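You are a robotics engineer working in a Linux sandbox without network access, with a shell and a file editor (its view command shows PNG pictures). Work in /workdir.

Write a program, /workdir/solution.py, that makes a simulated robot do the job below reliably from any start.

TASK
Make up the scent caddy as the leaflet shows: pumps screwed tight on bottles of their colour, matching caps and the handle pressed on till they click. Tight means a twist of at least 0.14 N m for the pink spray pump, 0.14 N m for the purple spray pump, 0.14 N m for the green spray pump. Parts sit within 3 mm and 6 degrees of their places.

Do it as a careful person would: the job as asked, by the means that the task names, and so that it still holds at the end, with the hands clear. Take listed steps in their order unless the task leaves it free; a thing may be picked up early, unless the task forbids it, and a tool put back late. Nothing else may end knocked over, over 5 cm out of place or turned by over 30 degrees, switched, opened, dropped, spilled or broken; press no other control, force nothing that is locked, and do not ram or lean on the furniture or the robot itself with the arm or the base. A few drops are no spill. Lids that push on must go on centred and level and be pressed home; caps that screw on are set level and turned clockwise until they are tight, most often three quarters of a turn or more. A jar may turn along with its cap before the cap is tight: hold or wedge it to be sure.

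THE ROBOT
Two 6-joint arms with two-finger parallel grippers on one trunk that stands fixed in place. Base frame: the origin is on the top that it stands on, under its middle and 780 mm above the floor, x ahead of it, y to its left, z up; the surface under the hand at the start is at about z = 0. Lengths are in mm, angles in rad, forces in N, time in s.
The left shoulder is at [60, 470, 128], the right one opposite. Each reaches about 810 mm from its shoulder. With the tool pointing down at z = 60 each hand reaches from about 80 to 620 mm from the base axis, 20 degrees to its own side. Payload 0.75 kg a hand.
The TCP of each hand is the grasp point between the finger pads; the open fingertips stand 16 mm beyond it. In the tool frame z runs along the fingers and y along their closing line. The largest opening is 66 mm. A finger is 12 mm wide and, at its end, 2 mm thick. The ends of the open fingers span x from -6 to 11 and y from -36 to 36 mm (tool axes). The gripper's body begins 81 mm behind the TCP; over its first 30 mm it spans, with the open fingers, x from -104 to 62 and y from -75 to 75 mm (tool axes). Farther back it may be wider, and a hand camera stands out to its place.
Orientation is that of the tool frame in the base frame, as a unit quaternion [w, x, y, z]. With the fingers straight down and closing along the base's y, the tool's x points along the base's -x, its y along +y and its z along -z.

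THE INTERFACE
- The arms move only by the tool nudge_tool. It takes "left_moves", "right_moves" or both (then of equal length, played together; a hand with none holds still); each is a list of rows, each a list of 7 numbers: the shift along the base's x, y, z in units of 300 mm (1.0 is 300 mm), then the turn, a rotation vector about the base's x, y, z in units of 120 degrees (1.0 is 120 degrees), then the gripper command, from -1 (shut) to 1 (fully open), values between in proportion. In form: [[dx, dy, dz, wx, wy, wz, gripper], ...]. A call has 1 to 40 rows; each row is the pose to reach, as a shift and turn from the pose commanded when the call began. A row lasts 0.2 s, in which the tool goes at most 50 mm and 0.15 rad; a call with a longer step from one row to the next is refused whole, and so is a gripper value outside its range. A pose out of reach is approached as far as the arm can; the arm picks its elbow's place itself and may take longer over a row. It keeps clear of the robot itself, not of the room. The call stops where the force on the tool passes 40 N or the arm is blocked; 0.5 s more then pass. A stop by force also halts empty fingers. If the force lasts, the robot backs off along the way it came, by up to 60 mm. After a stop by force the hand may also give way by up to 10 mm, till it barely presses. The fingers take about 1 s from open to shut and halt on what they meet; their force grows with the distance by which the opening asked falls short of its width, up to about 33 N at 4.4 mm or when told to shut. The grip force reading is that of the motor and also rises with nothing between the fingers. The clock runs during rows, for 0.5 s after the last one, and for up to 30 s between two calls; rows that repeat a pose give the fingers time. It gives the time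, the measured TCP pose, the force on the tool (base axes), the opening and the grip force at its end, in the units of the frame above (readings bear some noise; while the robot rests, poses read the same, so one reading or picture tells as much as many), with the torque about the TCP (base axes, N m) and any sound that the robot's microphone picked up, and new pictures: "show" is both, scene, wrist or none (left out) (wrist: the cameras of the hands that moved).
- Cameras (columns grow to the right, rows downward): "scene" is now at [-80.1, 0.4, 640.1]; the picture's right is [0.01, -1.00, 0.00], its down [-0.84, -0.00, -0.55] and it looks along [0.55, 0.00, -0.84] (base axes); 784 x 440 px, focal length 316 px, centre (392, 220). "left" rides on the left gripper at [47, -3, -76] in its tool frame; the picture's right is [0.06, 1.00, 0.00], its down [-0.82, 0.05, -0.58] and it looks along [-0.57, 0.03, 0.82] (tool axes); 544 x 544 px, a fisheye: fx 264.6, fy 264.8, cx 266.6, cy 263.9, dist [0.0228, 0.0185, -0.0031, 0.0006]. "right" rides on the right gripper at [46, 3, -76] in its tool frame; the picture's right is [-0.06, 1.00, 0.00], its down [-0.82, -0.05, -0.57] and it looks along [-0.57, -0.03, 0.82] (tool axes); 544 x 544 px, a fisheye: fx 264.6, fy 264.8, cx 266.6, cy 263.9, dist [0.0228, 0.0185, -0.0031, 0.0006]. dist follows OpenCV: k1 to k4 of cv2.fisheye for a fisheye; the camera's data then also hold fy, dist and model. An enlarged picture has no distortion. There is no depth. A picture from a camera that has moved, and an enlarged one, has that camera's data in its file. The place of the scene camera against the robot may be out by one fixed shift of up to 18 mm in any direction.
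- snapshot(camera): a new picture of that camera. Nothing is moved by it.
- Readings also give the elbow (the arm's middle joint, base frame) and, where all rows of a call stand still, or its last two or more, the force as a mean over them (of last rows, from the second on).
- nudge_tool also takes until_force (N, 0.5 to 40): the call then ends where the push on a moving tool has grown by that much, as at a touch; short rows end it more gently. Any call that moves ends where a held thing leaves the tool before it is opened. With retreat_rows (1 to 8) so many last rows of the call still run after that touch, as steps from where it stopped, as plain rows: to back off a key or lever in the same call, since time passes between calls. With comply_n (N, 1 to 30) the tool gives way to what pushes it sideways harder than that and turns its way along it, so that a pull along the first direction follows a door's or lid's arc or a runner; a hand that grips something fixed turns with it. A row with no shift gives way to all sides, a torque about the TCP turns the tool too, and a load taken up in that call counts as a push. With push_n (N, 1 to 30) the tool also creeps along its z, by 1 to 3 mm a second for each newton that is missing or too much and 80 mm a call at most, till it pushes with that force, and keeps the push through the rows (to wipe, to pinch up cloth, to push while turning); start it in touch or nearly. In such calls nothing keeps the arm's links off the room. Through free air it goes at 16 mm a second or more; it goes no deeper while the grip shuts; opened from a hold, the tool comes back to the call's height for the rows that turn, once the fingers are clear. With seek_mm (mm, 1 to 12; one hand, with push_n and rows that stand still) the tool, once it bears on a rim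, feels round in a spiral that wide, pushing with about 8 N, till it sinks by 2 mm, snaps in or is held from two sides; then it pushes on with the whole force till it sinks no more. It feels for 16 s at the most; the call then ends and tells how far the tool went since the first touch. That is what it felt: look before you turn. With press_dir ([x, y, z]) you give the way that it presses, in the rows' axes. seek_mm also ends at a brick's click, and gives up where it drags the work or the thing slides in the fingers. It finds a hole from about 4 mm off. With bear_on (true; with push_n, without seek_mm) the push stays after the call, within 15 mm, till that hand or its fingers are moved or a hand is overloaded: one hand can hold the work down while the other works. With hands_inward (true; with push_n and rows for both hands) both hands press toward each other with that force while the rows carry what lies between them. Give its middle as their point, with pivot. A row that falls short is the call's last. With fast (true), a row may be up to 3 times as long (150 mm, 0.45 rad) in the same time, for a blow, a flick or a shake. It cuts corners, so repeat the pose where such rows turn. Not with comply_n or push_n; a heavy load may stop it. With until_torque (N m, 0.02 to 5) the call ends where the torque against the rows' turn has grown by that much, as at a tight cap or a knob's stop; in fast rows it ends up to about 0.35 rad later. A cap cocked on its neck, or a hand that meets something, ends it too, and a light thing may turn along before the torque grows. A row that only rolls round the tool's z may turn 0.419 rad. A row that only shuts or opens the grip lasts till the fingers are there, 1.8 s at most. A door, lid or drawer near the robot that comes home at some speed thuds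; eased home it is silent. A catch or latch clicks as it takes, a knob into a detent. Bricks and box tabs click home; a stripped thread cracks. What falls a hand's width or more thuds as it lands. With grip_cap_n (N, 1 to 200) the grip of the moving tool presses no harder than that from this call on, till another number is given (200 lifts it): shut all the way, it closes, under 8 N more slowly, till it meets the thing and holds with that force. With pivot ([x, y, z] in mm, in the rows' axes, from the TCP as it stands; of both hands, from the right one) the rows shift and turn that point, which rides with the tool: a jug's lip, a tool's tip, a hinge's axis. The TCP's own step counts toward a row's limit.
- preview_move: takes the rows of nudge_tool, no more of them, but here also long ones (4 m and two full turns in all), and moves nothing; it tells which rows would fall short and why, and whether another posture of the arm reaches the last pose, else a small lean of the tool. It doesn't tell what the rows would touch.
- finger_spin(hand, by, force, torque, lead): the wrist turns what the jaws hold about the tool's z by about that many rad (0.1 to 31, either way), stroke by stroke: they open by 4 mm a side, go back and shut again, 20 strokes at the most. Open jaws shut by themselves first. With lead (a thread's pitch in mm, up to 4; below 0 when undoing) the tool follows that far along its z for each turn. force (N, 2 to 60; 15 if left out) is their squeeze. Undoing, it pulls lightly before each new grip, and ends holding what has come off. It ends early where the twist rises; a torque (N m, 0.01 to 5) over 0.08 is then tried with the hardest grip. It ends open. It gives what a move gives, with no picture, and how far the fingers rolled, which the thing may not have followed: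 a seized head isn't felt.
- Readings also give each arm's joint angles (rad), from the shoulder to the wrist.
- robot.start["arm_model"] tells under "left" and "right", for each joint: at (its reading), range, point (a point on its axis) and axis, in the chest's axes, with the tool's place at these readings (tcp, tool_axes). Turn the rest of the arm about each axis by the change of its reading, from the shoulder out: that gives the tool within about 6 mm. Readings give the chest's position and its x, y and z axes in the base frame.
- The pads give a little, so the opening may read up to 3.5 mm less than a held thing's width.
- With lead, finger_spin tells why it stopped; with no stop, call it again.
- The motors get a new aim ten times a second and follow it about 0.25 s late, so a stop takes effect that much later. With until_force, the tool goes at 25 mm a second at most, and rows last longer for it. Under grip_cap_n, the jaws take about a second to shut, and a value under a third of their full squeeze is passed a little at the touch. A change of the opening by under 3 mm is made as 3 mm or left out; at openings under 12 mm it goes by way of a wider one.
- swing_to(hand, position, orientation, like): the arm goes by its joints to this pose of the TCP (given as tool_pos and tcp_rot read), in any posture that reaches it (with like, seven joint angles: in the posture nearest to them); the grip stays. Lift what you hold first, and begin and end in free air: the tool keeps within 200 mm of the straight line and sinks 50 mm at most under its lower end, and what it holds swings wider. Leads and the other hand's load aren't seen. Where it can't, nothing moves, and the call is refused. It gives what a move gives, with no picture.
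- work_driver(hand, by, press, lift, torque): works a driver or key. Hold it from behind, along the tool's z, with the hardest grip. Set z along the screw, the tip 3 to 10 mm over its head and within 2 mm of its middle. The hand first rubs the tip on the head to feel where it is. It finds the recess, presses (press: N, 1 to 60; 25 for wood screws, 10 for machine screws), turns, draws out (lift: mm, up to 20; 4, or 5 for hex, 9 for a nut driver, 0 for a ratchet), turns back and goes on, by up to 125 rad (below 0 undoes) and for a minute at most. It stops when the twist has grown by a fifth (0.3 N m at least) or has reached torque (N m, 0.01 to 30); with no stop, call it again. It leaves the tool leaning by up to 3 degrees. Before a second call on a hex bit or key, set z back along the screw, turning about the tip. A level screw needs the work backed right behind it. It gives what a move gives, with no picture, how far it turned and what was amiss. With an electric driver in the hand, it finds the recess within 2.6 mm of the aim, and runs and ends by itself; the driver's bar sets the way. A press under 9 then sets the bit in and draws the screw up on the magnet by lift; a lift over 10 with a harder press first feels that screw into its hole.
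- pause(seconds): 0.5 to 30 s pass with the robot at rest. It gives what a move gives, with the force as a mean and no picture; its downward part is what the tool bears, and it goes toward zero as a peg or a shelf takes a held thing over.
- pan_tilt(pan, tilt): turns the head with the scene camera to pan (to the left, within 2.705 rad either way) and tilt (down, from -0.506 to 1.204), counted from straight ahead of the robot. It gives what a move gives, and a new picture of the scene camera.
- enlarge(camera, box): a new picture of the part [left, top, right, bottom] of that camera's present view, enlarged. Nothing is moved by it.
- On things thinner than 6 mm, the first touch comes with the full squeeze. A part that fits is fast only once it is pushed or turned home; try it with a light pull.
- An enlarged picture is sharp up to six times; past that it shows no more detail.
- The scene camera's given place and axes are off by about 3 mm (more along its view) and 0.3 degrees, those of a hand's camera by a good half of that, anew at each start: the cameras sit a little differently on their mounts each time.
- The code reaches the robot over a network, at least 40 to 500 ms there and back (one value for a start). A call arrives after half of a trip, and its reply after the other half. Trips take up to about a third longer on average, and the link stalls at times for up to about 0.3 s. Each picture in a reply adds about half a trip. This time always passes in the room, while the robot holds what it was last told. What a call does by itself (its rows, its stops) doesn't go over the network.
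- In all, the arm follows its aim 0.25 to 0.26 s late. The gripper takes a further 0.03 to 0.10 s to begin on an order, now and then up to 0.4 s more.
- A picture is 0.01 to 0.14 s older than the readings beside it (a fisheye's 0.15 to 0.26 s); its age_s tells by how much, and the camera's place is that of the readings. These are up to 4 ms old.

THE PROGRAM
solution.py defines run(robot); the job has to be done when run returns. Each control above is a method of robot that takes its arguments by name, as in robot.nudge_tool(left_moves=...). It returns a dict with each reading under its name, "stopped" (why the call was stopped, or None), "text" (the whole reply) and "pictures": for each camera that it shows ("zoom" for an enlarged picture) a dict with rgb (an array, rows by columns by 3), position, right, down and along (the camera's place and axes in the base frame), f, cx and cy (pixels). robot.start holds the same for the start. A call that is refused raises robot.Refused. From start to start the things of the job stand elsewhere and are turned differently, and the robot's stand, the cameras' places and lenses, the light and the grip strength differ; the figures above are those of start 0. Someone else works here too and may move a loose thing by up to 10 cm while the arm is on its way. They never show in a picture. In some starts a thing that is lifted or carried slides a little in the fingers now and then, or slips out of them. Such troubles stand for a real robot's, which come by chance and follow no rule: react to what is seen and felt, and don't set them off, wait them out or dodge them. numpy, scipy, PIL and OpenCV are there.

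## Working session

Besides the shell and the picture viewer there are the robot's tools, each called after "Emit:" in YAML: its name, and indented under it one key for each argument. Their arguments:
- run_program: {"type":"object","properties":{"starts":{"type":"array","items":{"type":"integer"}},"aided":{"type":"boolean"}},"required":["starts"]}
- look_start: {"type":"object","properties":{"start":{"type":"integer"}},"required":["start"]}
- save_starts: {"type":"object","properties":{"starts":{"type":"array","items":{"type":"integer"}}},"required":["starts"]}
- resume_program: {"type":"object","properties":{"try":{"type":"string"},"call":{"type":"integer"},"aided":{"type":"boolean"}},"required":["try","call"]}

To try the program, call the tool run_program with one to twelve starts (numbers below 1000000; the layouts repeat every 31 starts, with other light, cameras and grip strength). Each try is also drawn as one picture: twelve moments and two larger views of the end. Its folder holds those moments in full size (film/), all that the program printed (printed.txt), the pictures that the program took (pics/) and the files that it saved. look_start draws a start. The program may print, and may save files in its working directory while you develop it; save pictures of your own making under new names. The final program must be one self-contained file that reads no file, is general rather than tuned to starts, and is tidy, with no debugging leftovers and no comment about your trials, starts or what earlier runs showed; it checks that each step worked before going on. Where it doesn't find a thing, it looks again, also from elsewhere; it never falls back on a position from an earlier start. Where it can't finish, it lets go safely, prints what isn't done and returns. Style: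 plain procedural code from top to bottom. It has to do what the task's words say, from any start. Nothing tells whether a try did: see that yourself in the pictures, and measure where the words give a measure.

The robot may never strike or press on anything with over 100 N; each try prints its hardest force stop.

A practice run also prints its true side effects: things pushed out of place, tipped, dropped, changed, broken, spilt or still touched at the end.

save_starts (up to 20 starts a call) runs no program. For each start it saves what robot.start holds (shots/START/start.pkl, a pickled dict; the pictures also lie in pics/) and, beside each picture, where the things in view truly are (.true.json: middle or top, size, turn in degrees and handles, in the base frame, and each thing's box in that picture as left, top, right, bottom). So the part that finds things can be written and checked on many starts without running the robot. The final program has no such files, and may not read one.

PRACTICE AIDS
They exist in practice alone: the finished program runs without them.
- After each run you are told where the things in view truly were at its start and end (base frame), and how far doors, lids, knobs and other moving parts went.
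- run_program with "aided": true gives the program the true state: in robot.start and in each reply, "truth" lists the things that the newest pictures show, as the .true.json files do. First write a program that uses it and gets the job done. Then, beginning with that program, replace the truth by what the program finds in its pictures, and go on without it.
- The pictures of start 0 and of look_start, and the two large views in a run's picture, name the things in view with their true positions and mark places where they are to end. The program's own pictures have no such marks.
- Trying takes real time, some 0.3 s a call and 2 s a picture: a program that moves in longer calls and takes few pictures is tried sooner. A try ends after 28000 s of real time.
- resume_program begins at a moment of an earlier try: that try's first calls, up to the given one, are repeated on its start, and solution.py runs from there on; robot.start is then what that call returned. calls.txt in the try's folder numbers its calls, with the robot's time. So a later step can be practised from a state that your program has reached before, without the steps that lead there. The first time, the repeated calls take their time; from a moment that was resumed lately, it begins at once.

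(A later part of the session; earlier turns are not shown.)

Emit:
run_program:
  starts: [994,1011,2001,2102,2203,2304,2405,2506,2607,2708,2809,2910]
  aided: true

```text
start 994: the program ran to its end; ended at 1252 s after 883 calls; force stops 0; side effects: none; picture: runs/031_start994/film.png
truly, at the start (base frame, mm): pink scent bottle middle [305.0, 225.0, 57.0], turned -90.0 degrees; purple scent bottle middle [305.0, 150.0, 57.0], turned -90.0 degrees; green scent bottle middle [305.0, 300.0, 57.0], turned -90.0 degrees; pink spray pump middle [385.0, -327.0, 71.0], turned -90.0 degrees; purple spray pump middle [385.0, -265.0, 71.0], turned -90.0 degrees; green spray pump middle [385.0, -203.0, 71.0], turned -90.0 degrees; pink dust cap middle [257.0, -415.0, 12.0], turned 2.0 degrees; purple dust cap middle [290.0, -265.0, 22.0], turned -90.0 degrees; green dust cap middle [290.0, -203.0, 22.0], turned -90.0 degrees; grey carrying handle middle [420.0, 225.0, 84.0], turned -90.0 degrees; white bottle holder middle [335.0, -20.0, 31.0], turned -90.0 degrees; scent sprayer board middle [345.0, -20.0, 43.0], turned -90.0 degrees; bunch of keys middle [208.0, -444.0, 4.0], turned -90.0 degrees; spray head middle [624.0, -415.0, 111.0], turned 152.0 degrees; right brass key middle [231.0, -481.0, 2.0], turned to -60.0 degrees (shut -60.0, open 60.0); left brass key middle [200.0, -468.0, 2.0], turned to -60.0 degrees (shut -60.0, open 60.0)
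truly, at the end (base frame, mm): pink scent bottle middle [335.0, 42.0, 61.0], turned -90.0 degrees; purple scent bottle middle [335.0, -21.0, 61.0], turned -90.0 degrees; green scent bottle middle [334.0, -82.0, 61.0], turned -90.0 degrees; pink spray pump middle [335.0, 42.0, 80.0], turned -77.0 degrees; purple spray pump middle [335.0, -21.0, 80.0], turned -97.0 degrees; green spray pump middle [334.0, -82.0, 80.0], turned -119.0 degrees; pink dust cap middle [335.0, 42.0, 125.0], turned 126.0 degrees; purple dust cap middle [335.0, -21.0, 125.0], turned 18.0 degrees; green dust cap middle [334.0, -82.0, 125.0], turned -93.0 degrees; grey carrying handle middle [335.0, -21.0, 114.0], turned -90.0 degrees; bunch of keys middle [208.0, -444.0, 4.0], turned -90.0 degrees; left brass key middle [200.0, -468.0, 2.0], turned to -60.0 degrees (shut -60.0, open 60.0); right brass key middle [231.0, -481.0, 2.0], turned to -60.0 degrees (shut -60.0, open 60.0); folded blue jersey middle [405.0, -648.0, 93.0], turned -91.0 degrees; folded brown cloth middle [427.0, -675.0, 119.0], its own corners [[293.0, -564.0, 117.0], [295.0, -570.0, 119.0], [299.0, -571.0, 121.0], [306.0, -567.0, 122.0]], 27% lying open; folded teal batik headscarf middle [429.0, -684.0, 126.0], its own corners [[309.0, -580.0, 125.0], [310.0, -586.0, 126.0], [314.0, -586.0, 128.0], [320.0, -583.0, 129.0]], 27% lying open
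truly, parts that move: right brass key turns from -60 (shut) to 60 (open) degrees: -60 at the start, -60 to -60 on the way, -60 at the end; left brass key turns from -60 (shut) to 60 (open) degrees: -60 at the start, -60 to -60 on the way, -60 at the end; heat dial turns from 0 (shut) to 270 (open) degrees: 0 at the start, 0 to 0 on the way, 0 at the end; spray trigger turns from 0 (shut) to 20 (open) degrees: -0 at the start, -0 to -0 on the way, -0 at the end

start 1011: the program ran to its end; ended at 484 s after 332 calls; force stops 0; side effects: none; picture: runs/031_start1011/film.png
truly, at the start (base frame, mm): pink scent bottle middle [305.0, 225.0, 57.0], turned -90.0 degrees; purple scent bottle middle [305.0, 150.0, 57.0], turned -90.0 degrees; green scent bottle middle [305.0, 300.0, 57.0], turned -90.0 degrees; pink spray pump middle [385.0, -327.0, 71.0], turned -90.0 degrees; purple spray pump middle [385.0, -265.0, 71.0], turned -90.0 degrees; green spray pump middle [385.0, -203.0, 71.0], turned -90.0 degrees; pink dust cap middle [220.0, -415.0, 12.0], turned -177.0 degrees; purple dust cap middle [292.0, -418.0, 13.0], turned -48.0 degrees; green dust cap middle [290.0, -203.0, 22.0], turned -90.0 degrees; grey carrying handle middle [420.0, 225.0, 84.0], turned -90.0 degrees; white bottle holder middle [335.0, -20.0, 31.0], turned -90.0 degrees; scent sprayer board middle [345.0, -20.0, 43.0], turned -90.0 degrees; spray head middle [624.0, -415.0, 111.0], turned 152.0 degrees; bunch of keys middle [207.0, -444.0, 4.0], turned -90.0 degrees; leaflet middle [630.0, 150.0, 133.0], turned -90.0 degrees; heat dial middle [674.0, -214.0, 101.0], turned to 0.0 degrees (shut 0.0, open 270.0)
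truly, at the end (base frame, mm): pink scent bottle middle [336.0, 44.0, 62.0], turned -90.0 degrees; purple scent bottle middle [335.0, -11.0, 75.0], turned -90.0 degrees; green scent bottle middle [335.0, -83.0, 61.0], turned -90.0 degrees; pink spray pump middle [336.0, 46.0, 82.0], turned -99.0 degrees; purple spray pump middle [335.0, 2.0, 101.0], turned -107.0 degrees; green spray pump middle [384.0, -203.0, 71.0], turned -90.0 degrees; pink dust cap middle [220.0, -415.0, 12.0], turned -177.0 degrees; purple dust cap middle [292.0, -418.0, 13.0], turned -48.0 degrees; green dust cap middle [289.0, -203.0, 22.0], turned -90.0 degrees; grey carrying handle middle [420.0, 225.0, 84.0], turned -90.0 degrees; bunch of keys middle [207.0, -444.0, 4.0], turned -90.0 degrees; left brass key middle [200.0, -468.0, 2.0], turned to -60.0 degrees (shut -60.0, open 60.0); right brass key middle [231.0, -481.0, 2.0], turned to -60.0 degrees (shut -60.0, open 60.0); folded blue jersey middle [405.0, -648.0, 93.0], turned -91.0 degrees; folded brown cloth middle [427.0, -675.0, 119.0], its own corners [[293.0, -564.0, 117.0], [295.0, -570.0, 119.0], [299.0, -571.0, 121.0], [306.0, -567.0, 122.0]], 27% lying open; folded teal batik headscarf middle [429.0, -684.0, 126.0], its own corners [[308.0, -580.0, 125.0], [309.0, -586.0, 126.0], [314.0, -586.0, 128.0], [320.0, -583.0, 129.0]], 27% lying open
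truly, parts that move: heat dial turns from 0 (shut) to 270 (open) degrees: 0 at the start, 0 to 0 on the way, 0 at the end; right brass key turns from -60 (shut) to 60 (open) degrees: -60 at the start, -60 to -60 on the way, -60 at the end; left brass key turns from -60 (shut) to 60 (open) degrees: -60 at the start, -60 to -60 on the way, -60 at the end; spray trigger turns from 0 (shut) to 20 (open) degrees: -0 at the start, -0 to -0 on the way, -0 at the end

start 2001: the program ran to its end; ended at 1361 s after 887 calls; force stops 0; side effects: none; picture: runs/031_start2001/film.png
truly, at the start (base frame, mm): pink scent bottle middle [305.0, 225.0, 57.0], turned -90.0 degrees; purple scent bottle middle [305.0, 150.0, 57.0], turned -90.0 degrees; green scent bottle middle [305.0, 300.0, 57.0], turned -90.0 degrees; pink spray pump middle [385.0, -327.0, 71.0], turned -90.0 degrees; purple spray pump middle [385.0, -265.0, 71.0], turned -90.0 degrees; green spray pump middle [385.0, -203.0, 71.0], turned -90.0 degrees; pink dust cap middle [236.0, -411.0, 12.0], turned 3.0 degrees; purple dust cap middle [358.0, -438.0, 13.0], turned 153.0 degrees; green dust cap middle [290.0, -203.0, 22.0], turned -90.0 degrees; grey carrying handle middle [420.0, 225.0, 84.0], turned -90.0 degrees; white bottle holder middle [335.0, -20.0, 31.0], turned -90.0 degrees; scent sprayer board middle [345.0, -20.0, 43.0], turned -90.0 degrees; spray head middle [624.0, -415.0, 111.0], turned 152.0 degrees; bunch of keys middle [208.0, -444.0, 4.0], turned -90.0 degrees; right brass key middle [231.0, -481.0, 2.0], turned to -60.0 degrees (shut -60.0, open 60.0); heat dial middle [674.0, -213.0, 101.0], turned to 0.0 degrees (shut 0.0, open 270.0)
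truly, at the end (base frame, mm): pink scent bottle middle [335.0, 42.0, 61.0], turned -90.0 degrees; purple scent bottle middle [336.0, -20.0, 61.0], turned -90.0 degrees; green scent bottle middle [336.0, -83.0, 61.0], turned -91.0 degrees; pink spray pump middle [335.0, 42.0, 80.0], turned -98.0 degrees; purple spray pump middle [336.0, -20.0, 80.0], turned -103.0 degrees; green spray pump middle [336.0, -83.0, 80.0], turned -99.0 degrees; pink dust cap middle [335.0, 42.0, 125.0], turned -138.0 degrees; purple dust cap middle [336.0, -20.0, 125.0], turned -91.0 degrees; green dust cap middle [336.0, -83.0, 125.0], turned -81.0 degrees; grey carrying handle middle [335.0, -21.0, 114.0], turned -90.0 degrees; bunch of keys middle [208.0, -444.0, 4.0], turned -90.0 degrees; left brass key middle [200.0, -468.0, 2.0], turned to -60.0 degrees (shut -60.0, open 60.0); right brass key middle [231.0, -481.0, 2.0], turned to -60.0 degrees (shut -60.0, open 60.0); folded blue jersey middle [405.0, -648.0, 93.0], turned -91.0 degrees; folded brown cloth middle [427.0, -675.0, 119.0], its own corners [[293.0, -564.0, 117.0], [295.0, -570.0, 119.0], [299.0, -571.0, 121.0], [306.0, -567.0, 122.0]], 27% lying open; folded teal batik headscarf middle [429.0, -684.0, 126.0], its own corners [[309.0, -580.0, 125.0], [310.0, -586.0, 126.0], [314.0, -586.0, 128.0], [320.0, -583.0, 129.0]], 27% lying open
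truly, parts that move: right brass key turns from -60 (shut) to 60 (open) degrees: -60 at the start, -60 to -60 on the way, -60 at the end; heat dial turns from 0 (shut) to 270 (open) degrees: 0 at the start, 0 to 0 on the way, 0 at the end; left brass key turns from -60 (shut) to 60 (open) degrees: -60 at the start, -60 to -60 on the way, -60 at the end; spray trigger turns from 0 (shut) to 20 (open) degrees: -0 at the start, -0 to -0 on the way, -0 at the end

start 2102: the program ran to its end; ended at 1328 s after 867 calls; force stops 0; side effects: none; picture: runs/031_start2102/film.png
truly, at the start (base frame, mm): pink scent bottle middle [305.0, 225.0, 57.0], turned -90.0 degrees; purple scent bottle middle [305.0, 150.0, 57.0], turned -90.0 degrees; green scent bottle middle [305.0, 300.0, 57.0], turned -90.0 degrees; pink spray pump middle [385.0, -327.0, 71.0], turned -90.0 degrees; purple spray pump middle [385.0, -265.0, 71.0], turned -90.0 degrees; green spray pump middle [385.0, -203.0, 71.0], turned -90.0 degrees; pink dust cap middle [315.0, -386.0, 22.0], turned -120.0 degrees; purple dust cap middle [290.0, -265.0, 22.0], turned -90.0 degrees; green dust cap middle [290.0, -203.0, 22.0], turned -90.0 degrees; grey carrying handle middle [420.0, 225.0, 84.0], turned -90.0 degrees; white bottle holder middle [335.0, -20.0, 31.0], turned -90.0 degrees; scent sprayer board middle [345.0, -20.0, 43.0], turned -90.0 degrees; leaflet middle [630.0, 150.0, 133.0], turned -90.0 degrees; spray head middle [624.0, -415.0, 111.0], turned 152.0 degrees; heat dial middle [674.0, -214.0, 101.0], turned to 0.0 degrees (shut 0.0, open 270.0); bunch of keys middle [207.0, -444.0, 4.0], turned -90.0 degrees
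truly, at the end (base frame, mm): pink scent bottle middle [334.0, 41.0, 61.0], turned -90.0 degrees; purple scent bottle middle [335.0, -20.0, 61.0], turned -90.0 degrees; green scent bottle middle [335.0, -83.0, 61.0], turned -90.0 degrees; pink spray pump middle [334.0, 41.0, 80.0], turned -103.0 degrees; purple spray pump middle [335.0, -20.0, 80.0], turned -22.0 degrees; green spray pump middle [335.0, -83.0, 80.0], turned -104.0 degrees; pink dust cap middle [334.0, 41.0, 125.0], turned 26.0 degrees; purple dust cap middle [335.0, -20.0, 125.0], turned 19.0 degrees; green dust cap middle [335.0, -83.0, 125.0], turned -93.0 degrees; grey carrying handle middle [335.0, -21.0, 114.0], turned -90.0 degrees; bunch of keys middle [207.0, -444.0, 4.0], turned -90.0 degrees; left brass key middle [200.0, -468.0, 2.0], turned to -60.0 degrees (shut -60.0, open 60.0); right brass key middle [231.0, -481.0, 2.0], turned to -60.0 degrees (shut -60.0, open 60.0); folded blue jersey middle [405.0, -648.0, 93.0], turned -91.0 degrees; folded brown cloth middle [427.0, -675.0, 119.0], its own corners [[293.0, -564.0, 117.0], [295.0, -570.0, 119.0], [299.0, -571.0, 121.0], [306.0, -567.0, 122.0]], 27% lying open; folded teal batik headscarf middle [429.0, -684.0, 126.0], its own corners [[308.0, -580.0, 125.0], [309.0, -586.0, 126.0], [314.0, -586.0, 128.0], [320.0, -583.0, 129.0]], 27% lying open
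truly, parts that move: heat dial turns from 0 (shut) to 270 (open) degrees: 0 at the start, 0 to 0 on the way, 0 at the end; left brass key turns from -60 (shut) to 60 (open) degrees: -60 at the start, -60 to -60 on the way, -60 at the end; right brass key turns from -60 (shut) to 60 (open) degrees: -60 at the start, -60 to -60 on the way, -60 at the end; spray trigger turns from 0 (shut) to 20 (open) degrees: -0 at the start, -0 to -0 on the way, -0 at the end

start 2203: the program ran to its end; ended at 1277 s after 845 calls; force stops 0; side effects: none; picture: runs/031_start2203/film.png
truly, at the start (base frame, mm): pink scent bottle middle [305.0, 225.0, 57.0], turned -90.0 degrees; purple scent bottle middle [305.0, 150.0, 57.0], turned -90.0 degrees; green scent bottle middle [305.0, 300.0, 57.0], turned -90.0 degrees; pink spray pump middle [385.0, -327.0, 71.0], turned -90.0 degrees; purple spray pump middle [385.0, -265.0, 71.0], turned -90.0 degrees; green spray pump middle [385.0, -203.0, 71.0], turned -90.0 degrees; pink dust cap middle [257.0, -415.0, 12.0], turned 2.0 degrees; purple dust cap middle [290.0, -265.0, 22.0], turned -90.0 degrees; green dust cap middle [290.0, -203.0, 22.0], turned -90.0 degrees; grey carrying handle middle [420.0, 225.0, 84.0], turned -90.0 degrees; white bottle holder middle [335.0, -20.0, 31.0], turned -90.0 degrees; scent sprayer board middle [345.0, -20.0, 43.0], turned -90.0 degrees; bunch of keys middle [207.0, -444.0, 4.0], turned -90.0 degrees; leaflet middle [630.0, 150.0, 133.0], turned -90.0 degrees; right brass key middle [231.0, -481.0, 2.0], turned to -60.0 degrees (shut -60.0, open 60.0); left brass key middle [200.0, -468.0, 2.0], turned to -60.0 degrees (shut -60.0, open 60.0)
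truly, at the end (base frame, mm): pink scent bottle middle [336.0, 41.0, 61.0], turned -90.0 degrees; purple scent bottle middle [336.0, -20.0, 61.0], turned -90.0 degrees; green scent bottle middle [335.0, -82.0, 61.0], turned -90.0 degrees; pink spray pump middle [336.0, 41.0, 80.0], turned -92.0 degrees; purple spray pump middle [336.0, -20.0, 80.0], turned -103.0 degrees; green spray pump middle [335.0, -82.0, 80.0], turned -103.0 degrees; pink dust cap middle [336.0, 41.0, 125.0], turned 122.0 degrees; purple dust cap middle [336.0, -20.0, 125.0], turned -6.0 degrees; green dust cap middle [335.0, -82.0, 125.0], turned -58.0 degrees; grey carrying handle middle [335.0, -21.0, 114.0], turned -90.0 degrees; bunch of keys middle [207.0, -444.0, 4.0], turned -90.0 degrees; left brass key middle [200.0, -468.0, 2.0], turned to -60.0 degrees (shut -60.0, open 60.0); right brass key middle [231.0, -481.0, 2.0], turned to -60.0 degrees (shut -60.0, open 60.0); folded blue jersey middle [405.0, -648.0, 93.0], turned -91.0 degrees; folded brown cloth middle [427.0, -675.0, 119.0], its own corners [[293.0, -564.0, 117.0], [295.0, -570.0, 119.0], [299.0, -571.0, 121.0], [306.0, -567.0, 122.0]], 27% lying open; folded teal batik headscarf middle [429.0, -684.0, 126.0], its own corners [[308.0, -580.0, 125.0], [309.0, -586.0, 126.0], [314.0, -586.0, 128.0], [320.0, -583.0, 129.0]], 27% lying open
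truly, parts that move: right brass key turns from -60 (shut) to 60 (open) degrees: -60 at the start, -60 to -60 on the way, -60 at the end; left brass key turns from -60 (shut) to 60 (open) degrees: -60 at the start, -60 to -60 on the way, -60 at the end; heat dial turns from 0 (shut) to 270 (open) degrees: 0 at the start, 0 to 0 on the way, 0 at the end; spray trigger turns from 0 (shut) to 20 (open) degrees: -0 at the start, -0 to -0 on the way, -0 at the end

start 2304: the program ran to its end; ended at 311 s after 232 calls; force stops 0; side effects: none; picture: runs/031_start2304/film.png
truly, at the start (base frame, mm): pink scent bottle middle [305.0, 225.0, 57.0], turned -90.0 degrees; purple scent bottle middle [305.0, 150.0, 57.0], turned -90.0 degrees; green scent bottle middle [305.0, 300.0, 57.0], turned -90.0 degrees; pink spray pump middle [385.0, -327.0, 71.0], turned -90.0 degrees; purple spray pump middle [385.0, -265.0, 71.0], turned -90.0 degrees; green spray pump middle [385.0, -203.0, 71.0], turned -90.0 degrees; pink dust cap middle [290.0, -327.0, 22.0], turned -90.0 degrees; purple dust cap middle [290.0, -265.0, 22.0], turned -90.0 degrees; green dust cap middle [290.0, -203.0, 22.0], turned -90.0 degrees; grey carrying handle middle [420.0, 225.0, 84.0], turned -90.0 degrees; white bottle holder middle [335.0, -20.0, 31.0], turned -90.0 degrees; scent sprayer board middle [345.0, -20.0, 43.0], turned -90.0 degrees; spray head middle [624.0, -415.0, 111.0], turned 152.0 degrees; leaflet middle [630.0, 150.0, 133.0], turned -90.0 degrees; heat dial middle [674.0, -214.0, 101.0], turned to 0.0 degrees (shut 0.0, open 270.0); bunch of keys middle [207.0, -444.0, 4.0], turned -90.0 degrees
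truly, at the end (base frame, mm): pink scent bottle middle [335.0, 42.0, 61.0], turned -89.0 degrees; purple scent bottle middle [335.0, -20.0, 61.0], turned -89.0 degrees; green scent bottle middle [336.0, -82.0, 61.0], turned -90.0 degrees; pink spray pump middle [335.0, 42.0, 93.0], turned -112.0 degrees; purple spray pump middle [385.0, -265.0, 71.0], turned -90.0 degrees; green spray pump middle [385.0, -203.0, 71.0], turned -90.0 degrees; pink dust cap middle [290.0, -327.0, 22.0], turned -90.0 degrees; purple dust cap middle [290.0, -265.0, 22.0], turned -90.0 degrees; green dust cap middle [290.0, -203.0, 22.0], turned -90.0 degrees; grey carrying handle middle [420.0, 225.0, 84.0], turned -90.0 degrees; bunch of keys middle [207.0, -444.0, 4.0], turned -90.0 degrees; left brass key middle [200.0, -468.0, 2.0], turned to -60.0 degrees (shut -60.0, open 60.0); right brass key middle [231.0, -481.0, 2.0], turned to -60.0 degrees (shut -60.0, open 60.0); folded blue jersey middle [405.0, -648.0, 93.0], turned -91.0 degrees; folded brown cloth middle [427.0, -675.0, 119.0], its own corners [[293.0, -564.0, 117.0], [295.0, -570.0, 119.0], [299.0, -571.0, 121.0], [306.0, -567.0, 122.0]], 27% lying open; folded teal batik headscarf middle [429.0, -684.0, 126.0], its own corners [[308.0, -580.0, 125.0], [309.0, -586.0, 126.0], [314.0, -586.0, 128.0], [320.0, -583.0, 129.0]], 27% lying open
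truly, parts that move: heat dial turns from 0 (shut) to 270 (open) degrees: 0 at the start, 0 to 0 on the way, 0 at the end; left brass key turns from -60 (shut) to 60 (open) degrees: -60 at the start, -60 to -60 on the way, -60 at the end; right brass key turns from -60 (shut) to 60 (open) degrees: -60 at the start, -60 to -60 on the way, -60 at the end; spray trigger turns from 0 (shut) to 20 (open) degrees: -0 at the start, -0 to -0 on the way, -0 at the end

start 2405: the program ran to its end; ended at 1353 s after 854 calls; force stops 0; side effects: none; picture: runs/031_start2405/film.png
truly, at the start (base frame, mm): pink scent bottle middle [305.0, 225.0, 57.0], turned -90.0 degrees; purple scent bottle middle [305.0, 150.0, 57.0], turned -90.0 degrees; green scent bottle middle [305.0, 300.0, 57.0], turned -90.0 degrees; pink spray pump middle [385.0, -327.0, 71.0], turned -90.0 degrees; purple spray pump middle [385.0, -265.0, 71.0], turned -90.0 degrees; green spray pump middle [385.0, -203.0, 71.0], turned -90.0 degrees; pink dust cap middle [241.0, -388.0, 22.0], turned -1.0 degrees; purple dust cap middle [307.0, -418.0, 13.0], turned -43.0 degrees; green dust cap middle [290.0, -203.0, 22.0], turned -90.0 degrees; grey carrying handle middle [420.0, 225.0, 84.0], turned -90.0 degrees; white bottle holder middle [335.0, -20.0, 31.0], turned -90.0 degrees; scent sprayer board middle [345.0, -20.0, 43.0], turned -90.0 degrees; leaflet middle [630.0, 150.0, 133.0], turned -90.0 degrees; bunch of keys middle [207.0, -444.0, 4.0], turned -90.0 degrees; left brass key middle [200.0, -468.0, 2.0], turned to -60.0 degrees (shut -60.0, open 60.0); right brass key middle [231.0, -481.0, 2.0], turned to -60.0 degrees (shut -60.0, open 60.0)
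truly, at the end (base frame, mm): pink scent bottle middle [336.0, 42.0, 61.0], turned -90.0 degrees; purple scent bottle middle [336.0, -21.0, 61.0], turned -90.0 degrees; green scent bottle middle [336.0, -83.0, 61.0], turned -90.0 degrees; pink spray pump middle [336.0, 42.0, 80.0], turned -105.0 degrees; purple spray pump middle [336.0, -21.0, 80.0], turned -98.0 degrees; green spray pump middle [336.0, -83.0, 80.0], turned -100.0 degrees; pink dust cap middle [336.0, 42.0, 125.0], turned 133.0 degrees; purple dust cap middle [336.0, -21.0, 125.0], turned 129.0 degrees; green dust cap middle [336.0, -83.0, 125.0], turned -96.0 degrees; grey carrying handle middle [335.0, -21.0, 114.0], turned -90.0 degrees; bunch of keys middle [207.0, -444.0, 4.0], turned -90.0 degrees; left brass key middle [200.0, -468.0, 2.0], turned to -60.0 degrees (shut -60.0, open 60.0); right brass key middle [231.0, -481.0, 2.0], turned to -60.0 degrees (shut -60.0, open 60.0); folded blue jersey middle [405.0, -648.0, 93.0], turned -91.0 degrees; folded brown cloth middle [427.0, -675.0, 119.0], its own corners [[293.0, -564.0, 117.0], [295.0, -570.0, 119.0], [299.0, -571.0, 121.0], [306.0, -567.0, 122.0]], 27% lying open; folded teal batik headscarf middle [429.0, -684.0, 126.0], its own corners [[308.0, -580.0, 125.0], [309.0, -586.0, 126.0], [314.0, -586.0, 128.0], [320.0, -583.0, 129.0]], 27% lying open
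truly, parts that move: left brass key turns from -60 (shut) to 60 (open) degrees: -60 at the start, -60 to -60 on the way, -60 at the end; right brass key turns from -60 (shut) to 60 (open) degrees: -60 at the start, -60 to -60 on the way, -60 at the end; heat dial turns from 0 (shut) to 270 (open) degrees: 0 at the start, 0 to 0 on the way, 0 at the end; spray trigger turns from 0 (shut) to 20 (open) degrees: -0 at the start, -0 to -0 on the way, -0 at the end

start 2506: the program ran to its end; ended at 1351 s after 876 calls; force stops 0; side effects: none; picture: runs/031_start2506/film.png
truly, at the start (base frame, mm): pink scent bottle middle [305.0, 225.0, 57.0], turned -90.0 degrees; purple scent bottle middle [305.0, 150.0, 57.0], turned -90.0 degrees; green scent bottle middle [305.0, 300.0, 57.0], turned -90.0 degrees; pink spray pump middle [385.0, -327.0, 71.0], turned -90.0 degrees; purple spray pump middle [385.0, -265.0, 71.0], turned -90.0 degrees; green spray pump middle [385.0, -203.0, 71.0], turned -90.0 degrees; pink dust cap middle [241.0, -418.0, 12.0], turned 12.0 degrees; purple dust cap middle [290.0, -265.0, 22.0], turned -90.0 degrees; green dust cap middle [290.0, -203.0, 22.0], turned -90.0 degrees; grey carrying handle middle [420.0, 225.0, 84.0], turned -90.0 degrees; white bottle holder middle [335.0, -20.0, 31.0], turned -90.0 degrees; scent sprayer board middle [345.0, -20.0, 43.0], turned -90.0 degrees; bunch of keys middle [208.0, -444.0, 4.0], turned -90.0 degrees; leaflet middle [630.0, 150.0, 133.0], turned -90.0 degrees; right brass key middle [231.0, -481.0, 2.0], turned to -60.0 degrees (shut -60.0, open 60.0); spray head middle [624.0, -415.0, 111.0], turned 152.0 degrees
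truly, at the end (base frame, mm): pink scent bottle middle [334.0, 41.0, 61.0], turned -89.0 degrees; purple scent bottle middle [334.0, -20.0, 61.0], turned -91.0 degrees; green scent bottle middle [334.0, -83.0, 61.0], turned -90.0 degrees; pink spray pump middle [334.0, 41.0, 80.0], turned -108.0 degrees; purple spray pump middle [334.0, -20.0, 80.0], turned -104.0 degrees; green spray pump middle [334.0, -83.0, 80.0], turned -114.0 degrees; pink dust cap middle [334.0, 41.0, 125.0], turned -84.0 degrees; purple dust cap middle [334.0, -20.0, 125.0], turned 40.0 degrees; green dust cap middle [334.0, -83.0, 125.0], turned -46.0 degrees; grey carrying handle middle [334.0, -21.0, 114.0], turned -90.0 degrees; bunch of keys middle [208.0, -444.0, 4.0], turned -90.0 degrees; left brass key middle [200.0, -468.0, 2.0], turned to -60.0 degrees (shut -60.0, open 60.0); right brass key middle [231.0, -481.0, 2.0], turned to -60.0 degrees (shut -60.0, open 60.0); folded blue jersey middle [405.0, -648.0, 93.0], turned -91.0 degrees; folded brown cloth middle [427.0, -675.0, 119.0], its own corners [[293.0, -564.0, 117.0], [295.0, -570.0, 119.0], [299.0, -571.0, 121.0], [306.0, -567.0, 122.0]], 27% lying open; folded teal batik headscarf middle [429.0, -684.0, 126.0], its own corners [[309.0, -580.0, 125.0], [310.0, -586.0, 126.0], [314.0, -586.0, 128.0], [320.0, -583.0, 129.0]], 27% lying open
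truly, parts that move: right brass key turns from -60 (shut) to 60 (open) degrees: -60 at the start, -60 to -60 on the way, -60 at the end; left brass key turns from -60 (shut) to 60 (open) degrees: -60 at the start, -60 to -60 on the way, -60 at the end; heat dial turns from 0 (shut) to 270 (open) degrees: 0 at the start, 0 to 0 on the way, 0 at the end; spray trigger turns from 0 (shut) to 20 (open) degrees: -0 at the start, -0 to -0 on the way, -0 at the end

start 2607: the program ran to its end; ended at 1366 s after 892 calls; force stops 0; side effects: none; picture: runs/031_start2607/film.png
truly, at the start (base frame, mm): pink scent bottle middle [305.0, 225.0, 57.0], turned -90.0 degrees; purple scent bottle middle [305.0, 150.0, 57.0], turned -90.0 degrees; green scent bottle middle [305.0, 300.0, 57.0], turned -90.0 degrees; pink spray pump middle [385.0, -327.0, 71.0], turned -90.0 degrees; purple spray pump middle [385.0, -265.0, 71.0], turned -90.0 degrees; green spray pump middle [385.0, -203.0, 71.0], turned -90.0 degrees; pink dust cap middle [313.0, -416.0, 12.0], turned 3.0 degrees; purple dust cap middle [359.0, -426.0, 13.0], turned 17.0 degrees; green dust cap middle [290.0, -203.0, 22.0], turned -90.0 degrees; grey carrying handle middle [420.0, 225.0, 84.0], turned -90.0 degrees; white bottle holder middle [335.0, -20.0, 31.0], turned -90.0 degrees; scent sprayer board middle [345.0, -20.0, 43.0], turned -90.0 degrees; leaflet middle [630.0, 150.0, 133.0], turned -90.0 degrees; bunch of keys middle [207.0, -444.0, 4.0], turned -90.0 degrees; left brass key middle [200.0, -468.0, 2.0], turned to -60.0 degrees (shut -60.0, open 60.0); right brass key middle [231.0, -481.0, 2.0], turned to -60.0 degrees (shut -60.0, open 60.0)
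truly, at the end (base frame, mm): pink scent bottle middle [335.0, 41.0, 61.0], turned -91.0 degrees; purple scent bottle middle [335.0, -20.0, 61.0], turned -91.0 degrees; green scent bottle middle [335.0, -82.0, 61.0], turned -90.0 degrees; pink spray pump middle [335.0, 41.0, 80.0], turned -100.0 degrees; purple spray pump middle [335.0, -20.0, 80.0], turned -105.0 degrees; green spray pump middle [335.0, -82.0, 80.0], turned -148.0 degrees; pink dust cap middle [335.0, 41.0, 125.0], turned -100.0 degrees; purple dust cap middle [335.0, -20.0, 125.0], turned 137.0 degrees; green dust cap middle [335.0, -82.0, 125.0], turned -95.0 degrees; grey carrying handle middle [335.0, -21.0, 114.0], turned -90.0 degrees; bunch of keys middle [207.0, -444.0, 4.0], turned -90.0 degrees; left brass key middle [200.0, -468.0, 2.0], turned to -60.0 degrees (shut -60.0, open 60.0); right brass key middle [231.0, -481.0, 2.0], turned to -60.0 degrees (shut -60.0, open 60.0); folded blue jersey middle [405.0, -648.0, 93.0], turned -91.0 degrees; folded brown cloth middle [427.0, -675.0, 119.0], its own corners [[293.0, -564.0, 117.0], [295.0, -570.0, 119.0], [299.0, -571.0, 121.0], [306.0, -567.0, 122.0]], 27% lying open; folded teal batik headscarf middle [429.0, -684.0, 126.0], its own corners [[308.0, -580.0, 125.0], [309.0, -586.0, 126.0], [314.0, -586.0, 128.0], [320.0, -583.0, 129.0]], 27% lying open
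truly, parts that move: left brass key turns from -60 (shut) to 60 (open) degrees: -60 at the start, -60 to -60 on the way, -60 at the end; right brass key turns from -60 (shut) to 60 (open) degrees: -60 at the start, -60 to -60 on the way, -60 at the end; heat dial turns from 0 (shut) to 270 (open) degrees: 0 at the start, 0 to 0 on the way, 0 at the end; spray trigger turns from 0 (shut) to 20 (open) degrees: -0 at the start, -0 to -0 on the way, -0 at the end

start 2708: the program ran to its end; ended at 275 s after 196 calls; force stops 0; side effects: none; picture: runs/031_start2708/film.png
truly, at the start (base frame, mm): pink scent bottle middle [305.0, 225.0, 57.0], turned -90.0 degrees; purple scent bottle middle [305.0, 150.0, 57.0], turned -90.0 degrees; green scent bottle middle [305.0, 300.0, 57.0], turned -90.0 degrees; pink spray pump middle [385.0, -327.0, 71.0], turned -90.0 degrees; purple spray pump middle [385.0, -265.0, 71.0], turned -90.0 degrees; green spray pump middle [385.0, -203.0, 71.0], turned -90.0 degrees; pink dust cap middle [235.0, -384.0, 22.0], turned 37.0 degrees; purple dust cap middle [290.0, -265.0, 22.0], turned -90.0 degrees; green dust cap middle [290.0, -203.0, 22.0], turned -90.0 degrees; grey carrying handle middle [420.0, 225.0, 84.0], turned -90.0 degrees; white bottle holder middle [335.0, -20.0, 31.0], turned -90.0 degrees; scent sprayer board middle [345.0, -20.0, 43.0], turned -90.0 degrees; leaflet middle [630.0, 150.0, 133.0], turned -90.0 degrees; bunch of keys middle [207.0, -444.0, 4.0], turned -90.0 degrees; left brass key middle [200.0, -468.0, 2.0], turned to -60.0 degrees (shut -60.0, open 60.0); right brass key middle [231.0, -481.0, 2.0], turned to -60.0 degrees (shut -60.0, open 60.0)
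truly, at the end (base frame, mm): pink scent bottle middle [335.0, 51.0, 72.0], turned -90.0 degrees; purple scent bottle middle [335.0, -21.0, 61.0], turned -90.0 degrees; green scent bottle middle [336.0, -83.0, 61.0], turned -90.0 degrees; pink spray pump middle [335.0, 59.0, 100.0], turned -108.0 degrees; purple spray pump middle [385.0, -265.0, 71.0], turned -90.0 degrees; green spray pump middle [385.0, -203.0, 71.0], turned -90.0 degrees; pink dust cap middle [235.0, -384.0, 22.0], turned 37.0 degrees; purple dust cap middle [290.0, -265.0, 22.0], turned -90.0 degrees; green dust cap middle [290.0, -203.0, 22.0], turned -90.0 degrees; grey carrying handle middle [420.0, 225.0, 84.0], turned -90.0 degrees; bunch of keys middle [207.0, -444.0, 4.0], turned -90.0 degrees; left brass key middle [200.0, -468.0, 2.0], turned to -60.0 degrees (shut -60.0, open 60.0); right brass key middle [231.0, -481.0, 2.0], turned to -60.0 degrees (shut -60.0, open 60.0); folded blue jersey middle [405.0, -648.0, 93.0], turned -91.0 degrees; folded brown cloth middle [427.0, -675.0, 119.0], its own corners [[293.0, -564.0, 117.0], [295.0, -570.0, 119.0], [299.0, -571.0, 121.0], [306.0, -567.0, 122.0]], 27% lying open; folded teal batik headscarf middle [429.0, -684.0, 126.0], its own corners [[308.0, -580.0, 125.0], [309.0, -586.0, 126.0], [314.0, -586.0, 128.0], [320.0, -583.0, 129.0]], 27% lying open
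truly, parts that move: left brass key turns from -60 (shut) to 60 (open) degrees: -60 at the start, -60 to -60 on the way, -60 at the end; right brass key turns from -60 (shut) to 60 (open) degrees: -60 at the start, -60 to -60 on the way, -60 at the end; heat dial turns from 0 (shut) to 270 (open) degrees: 0 at the start, 0 to 0 on the way, 0 at the end; spray trigger turns from 0 (shut) to 20 (open) degrees: -0 at the start, -0 to -0 on the way, -0 at the end

start 2809: the program ran to its end; ended at 1505 s after 854 calls; force stops 0; side effects: none; picture: runs/031_start2809/film.png
truly, at the start (base frame, mm): pink scent bottle middle [305.0, 225.0, 57.0], turned -90.0 degrees; purple scent bottle middle [305.0, 150.0, 57.0], turned -90.0 degrees; green scent bottle middle [305.0, 300.0, 57.0], turned -90.0 degrees; pink spray pump middle [385.0, -327.0, 71.0], turned -90.0 degrees; purple spray pump middle [385.0, -265.0, 71.0], turned -90.0 degrees; green spray pump middle [385.0, -203.0, 71.0], turned -90.0 degrees; pink dust cap middle [220.0, -415.0, 12.0], turned -177.0 degrees; purple dust cap middle [292.0, -418.0, 13.0], turned -48.0 degrees; green dust cap middle [290.0, -203.0, 22.0], turned -90.0 degrees; grey carrying handle middle [420.0, 225.0, 84.0], turned -90.0 degrees; white bottle holder middle [335.0, -20.0, 31.0], turned -90.0 degrees; scent sprayer board middle [345.0, -20.0, 43.0], turned -90.0 degrees; leaflet middle [630.0, 150.0, 133.0], turned -90.0 degrees; bunch of keys middle [207.0, -444.0, 4.0], turned -90.0 degrees; spray head middle [624.0, -415.0, 111.0], turned 152.0 degrees; left brass key middle [200.0, -468.0, 2.0], turned to -60.0 degrees (shut -60.0, open 60.0)
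truly, at the end (base frame, mm): pink scent bottle middle [334.0, 41.0, 61.0], turned -90.0 degrees; purple scent bottle middle [335.0, -20.0, 61.0], turned -90.0 degrees; green scent bottle middle [334.0, -83.0, 61.0], turned -91.0 degrees; pink spray pump middle [334.0, 41.0, 80.0], turned -102.0 degrees; purple spray pump middle [335.0, -20.0, 80.0], turned -98.0 degrees; green spray pump middle [334.0, -83.0, 80.0], turned -103.0 degrees; pink dust cap middle [334.0, 41.0, 125.0], turned -9.0 degrees; purple dust cap middle [335.0, -20.0, 125.0], turned 115.0 degrees; green dust cap middle [334.0, -83.0, 125.0], turned -78.0 degrees; grey carrying handle middle [334.0, -21.0, 114.0], turned -90.0 degrees; bunch of keys middle [212.0, -443.0, 4.0], turned -93.0 degrees; left brass key middle [204.0, -468.0, 2.0], turned to -60.0 degrees (shut -60.0, open 60.0); right brass key middle [235.0, -481.0, 2.0], turned to -55.6 degrees (shut -60.0, open 60.0); folded blue jersey middle [405.0, -648.0, 93.0], turned -91.0 degrees; folded brown cloth middle [427.0, -675.0, 119.0], its own corners [[293.0, -564.0, 117.0], [295.0, -570.0, 119.0], [299.0, -571.0, 121.0], [306.0, -567.0, 122.0]], 27% lying open; folded teal batik headscarf middle [429.0, -684.0, 126.0], its own corners [[308.0, -580.0, 125.0], [309.0, -586.0, 126.0], [314.0, -586.0, 128.0], [320.0, -583.0, 129.0]], 27% lying open
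truly, parts that move: left brass key turns from -60 (shut) to 60 (open) degrees: -60 at the start, -60 to -59.9 on the way, -60 at the end; heat dial turns from 0 (shut) to 270 (open) degrees: 0 at the start, 0 to 0 on the way, 0 at the end; right brass key turns from -60 (shut) to 60 (open) degrees: -60 at the start, -60 to -55.5 on the way, -55.6 at the end; spray trigger turns from 0 (shut) to 20 (open) degrees: -0 at the start, -0 to -0 on the way, -0 at the end

start 2910: the program ran to its end; ended at 1322 s after 867 calls; force stops 0; side effects: none; picture: runs/031_start2910/film.png
truly, at the start (base frame, mm): pink scent bottle middle [305.0, 275.0, 57.0], turned -90.0 degrees; purple scent bottle middle [305.0, 200.0, 57.0], turned -90.0 degrees; green scent bottle middle [305.0, 350.0, 57.0], turned -90.0 degrees; pink spray pump middle [385.0, -277.0, 71.0], turned -90.0 degrees; purple spray pump middle [385.0, -215.0, 71.0], turned -90.0 degrees; green spray pump middle [385.0, -153.0, 71.0], turned -90.0 degrees; pink dust cap middle [317.0, -337.0, 22.0], turned -174.0 degrees; purple dust cap middle [290.0, -215.0, 22.0], turned -90.0 degrees; green dust cap middle [290.0, -153.0, 22.0], turned -90.0 degrees; grey carrying handle middle [420.0, 275.0, 84.0], turned -90.0 degrees; white bottle holder middle [335.0, 30.0, 31.0], turned -90.0 degrees; scent sprayer board middle [345.0, 30.0, 43.0], turned -90.0 degrees; bunch of keys middle [207.0, -394.0, 4.0], turned -90.0 degrees; spray head middle [624.0, -365.0, 111.0], turned 152.0 degrees; heat dial middle [674.0, -164.0, 101.0], turned to 0.0 degrees (shut 0.0, open 270.0); left brass key middle [200.0, -418.0, 2.0], turned to -60.0 degrees (shut -60.0, open 60.0)
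truly, at the end (base frame, mm): pink scent bottle middle [336.0, 92.0, 61.0], turned -90.0 degrees; purple scent bottle middle [336.0, 30.0, 61.0], turned -90.0 degrees; green scent bottle middle [336.0, -32.0, 61.0], turned -90.0 degrees; pink spray pump middle [336.0, 92.0, 80.0], turned -7.0 degrees; purple spray pump middle [336.0, 30.0, 80.0], turned -96.0 degrees; green spray pump middle [336.0, -32.0, 80.0], turned -98.0 degrees; pink dust cap middle [336.0, 92.0, 125.0], turned -48.0 degrees; purple dust cap middle [336.0, 30.0, 125.0], turned -7.0 degrees; green dust cap middle [336.0, -32.0, 125.0], turned -8.0 degrees; grey carrying handle middle [335.0, 30.0, 114.0], turned -90.0 degrees; bunch of keys middle [207.0, -394.0, 4.0], turned -90.0 degrees; right brass key middle [231.0, -431.0, 2.0], turned to -60.0 degrees (shut -60.0, open 60.0); left brass key middle [200.0, -418.0, 2.0], turned to -60.0 degrees (shut -60.0, open 60.0); folded blue jersey middle [405.0, -598.0, 93.0], turned -91.0 degrees; folded brown cloth middle [427.0, -625.0, 119.0], its own corners [[293.0, -514.0, 117.0], [295.0, -520.0, 119.0], [299.0, -521.0, 121.0], [306.0, -517.0, 122.0]], 27% lying open; folded teal batik headscarf middle [429.0, -634.0, 126.0], its own corners [[308.0, -530.0, 125.0], [309.0, -536.0, 126.0], [314.0, -536.0, 128.0], [320.0, -533.0, 129.0]], 27% lying open
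truly, parts that move: heat dial turns from 0 (shut) to 270 (open) degrees: 0 at the start, 0 to 0 on the way, 0 at the end; left brass key turns from -60 (shut) to 60 (open) degrees: -60 at the start, -60 to -60 on the way, -60 at the end; right brass key turns from -60 (shut) to 60 (open) degrees: -60 at the start, -60 to -60 on the way, -60 at the end; spray trigger turns from 0 (shut) to 20 (open) degrees: -0 at the start, -0 to -0 on the way, -0 at the end
```

```bash
cd /workdir && ls && ls dev dev/parts && wc -l dev/parts/*.py
```

```text
c7.png
c8.png
c9.png
dev
m1.png
m2.png
pics
runs
shots
solution.py
start0
tab.py
dev:
Q0.pkl
build.sh
cal0.py
common.py
ed.py
hooks.py
kin0.py
lagsh
lc
lg
parts
parts_v1
parts_v4
pic
shares
slips
sm
t1.py
t10.py
t2.py
t3.py
t4.py
t5.py
t6.py
t7.py
t8.py
t9.py
tw
x1.py
x2.py
x3.py
x4.py
x5.py
xc.py
y0.py
y1.py
y2.py
z1.py
zerr

dev/parts:
00_head.py
10_shapes.py
20_vision.py
30_arms.py
40_motion.py
50_looking.py
55_finding.py
60_planning.py
70_skills.py
90_run.py
   62 dev/parts/00_head.py
  182 dev/parts/10_shapes.py
  240 dev/parts/20_vision.py
  166 dev/parts/30_arms.py
   98 dev/parts/40_motion.py
   61 dev/parts/50_looking.py
  187 dev/parts/55_finding.py
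  118 dev/parts/60_planning.py
  291 dev/parts/70_skills.py
   45 dev/parts/90_run.py
 1450 total
```

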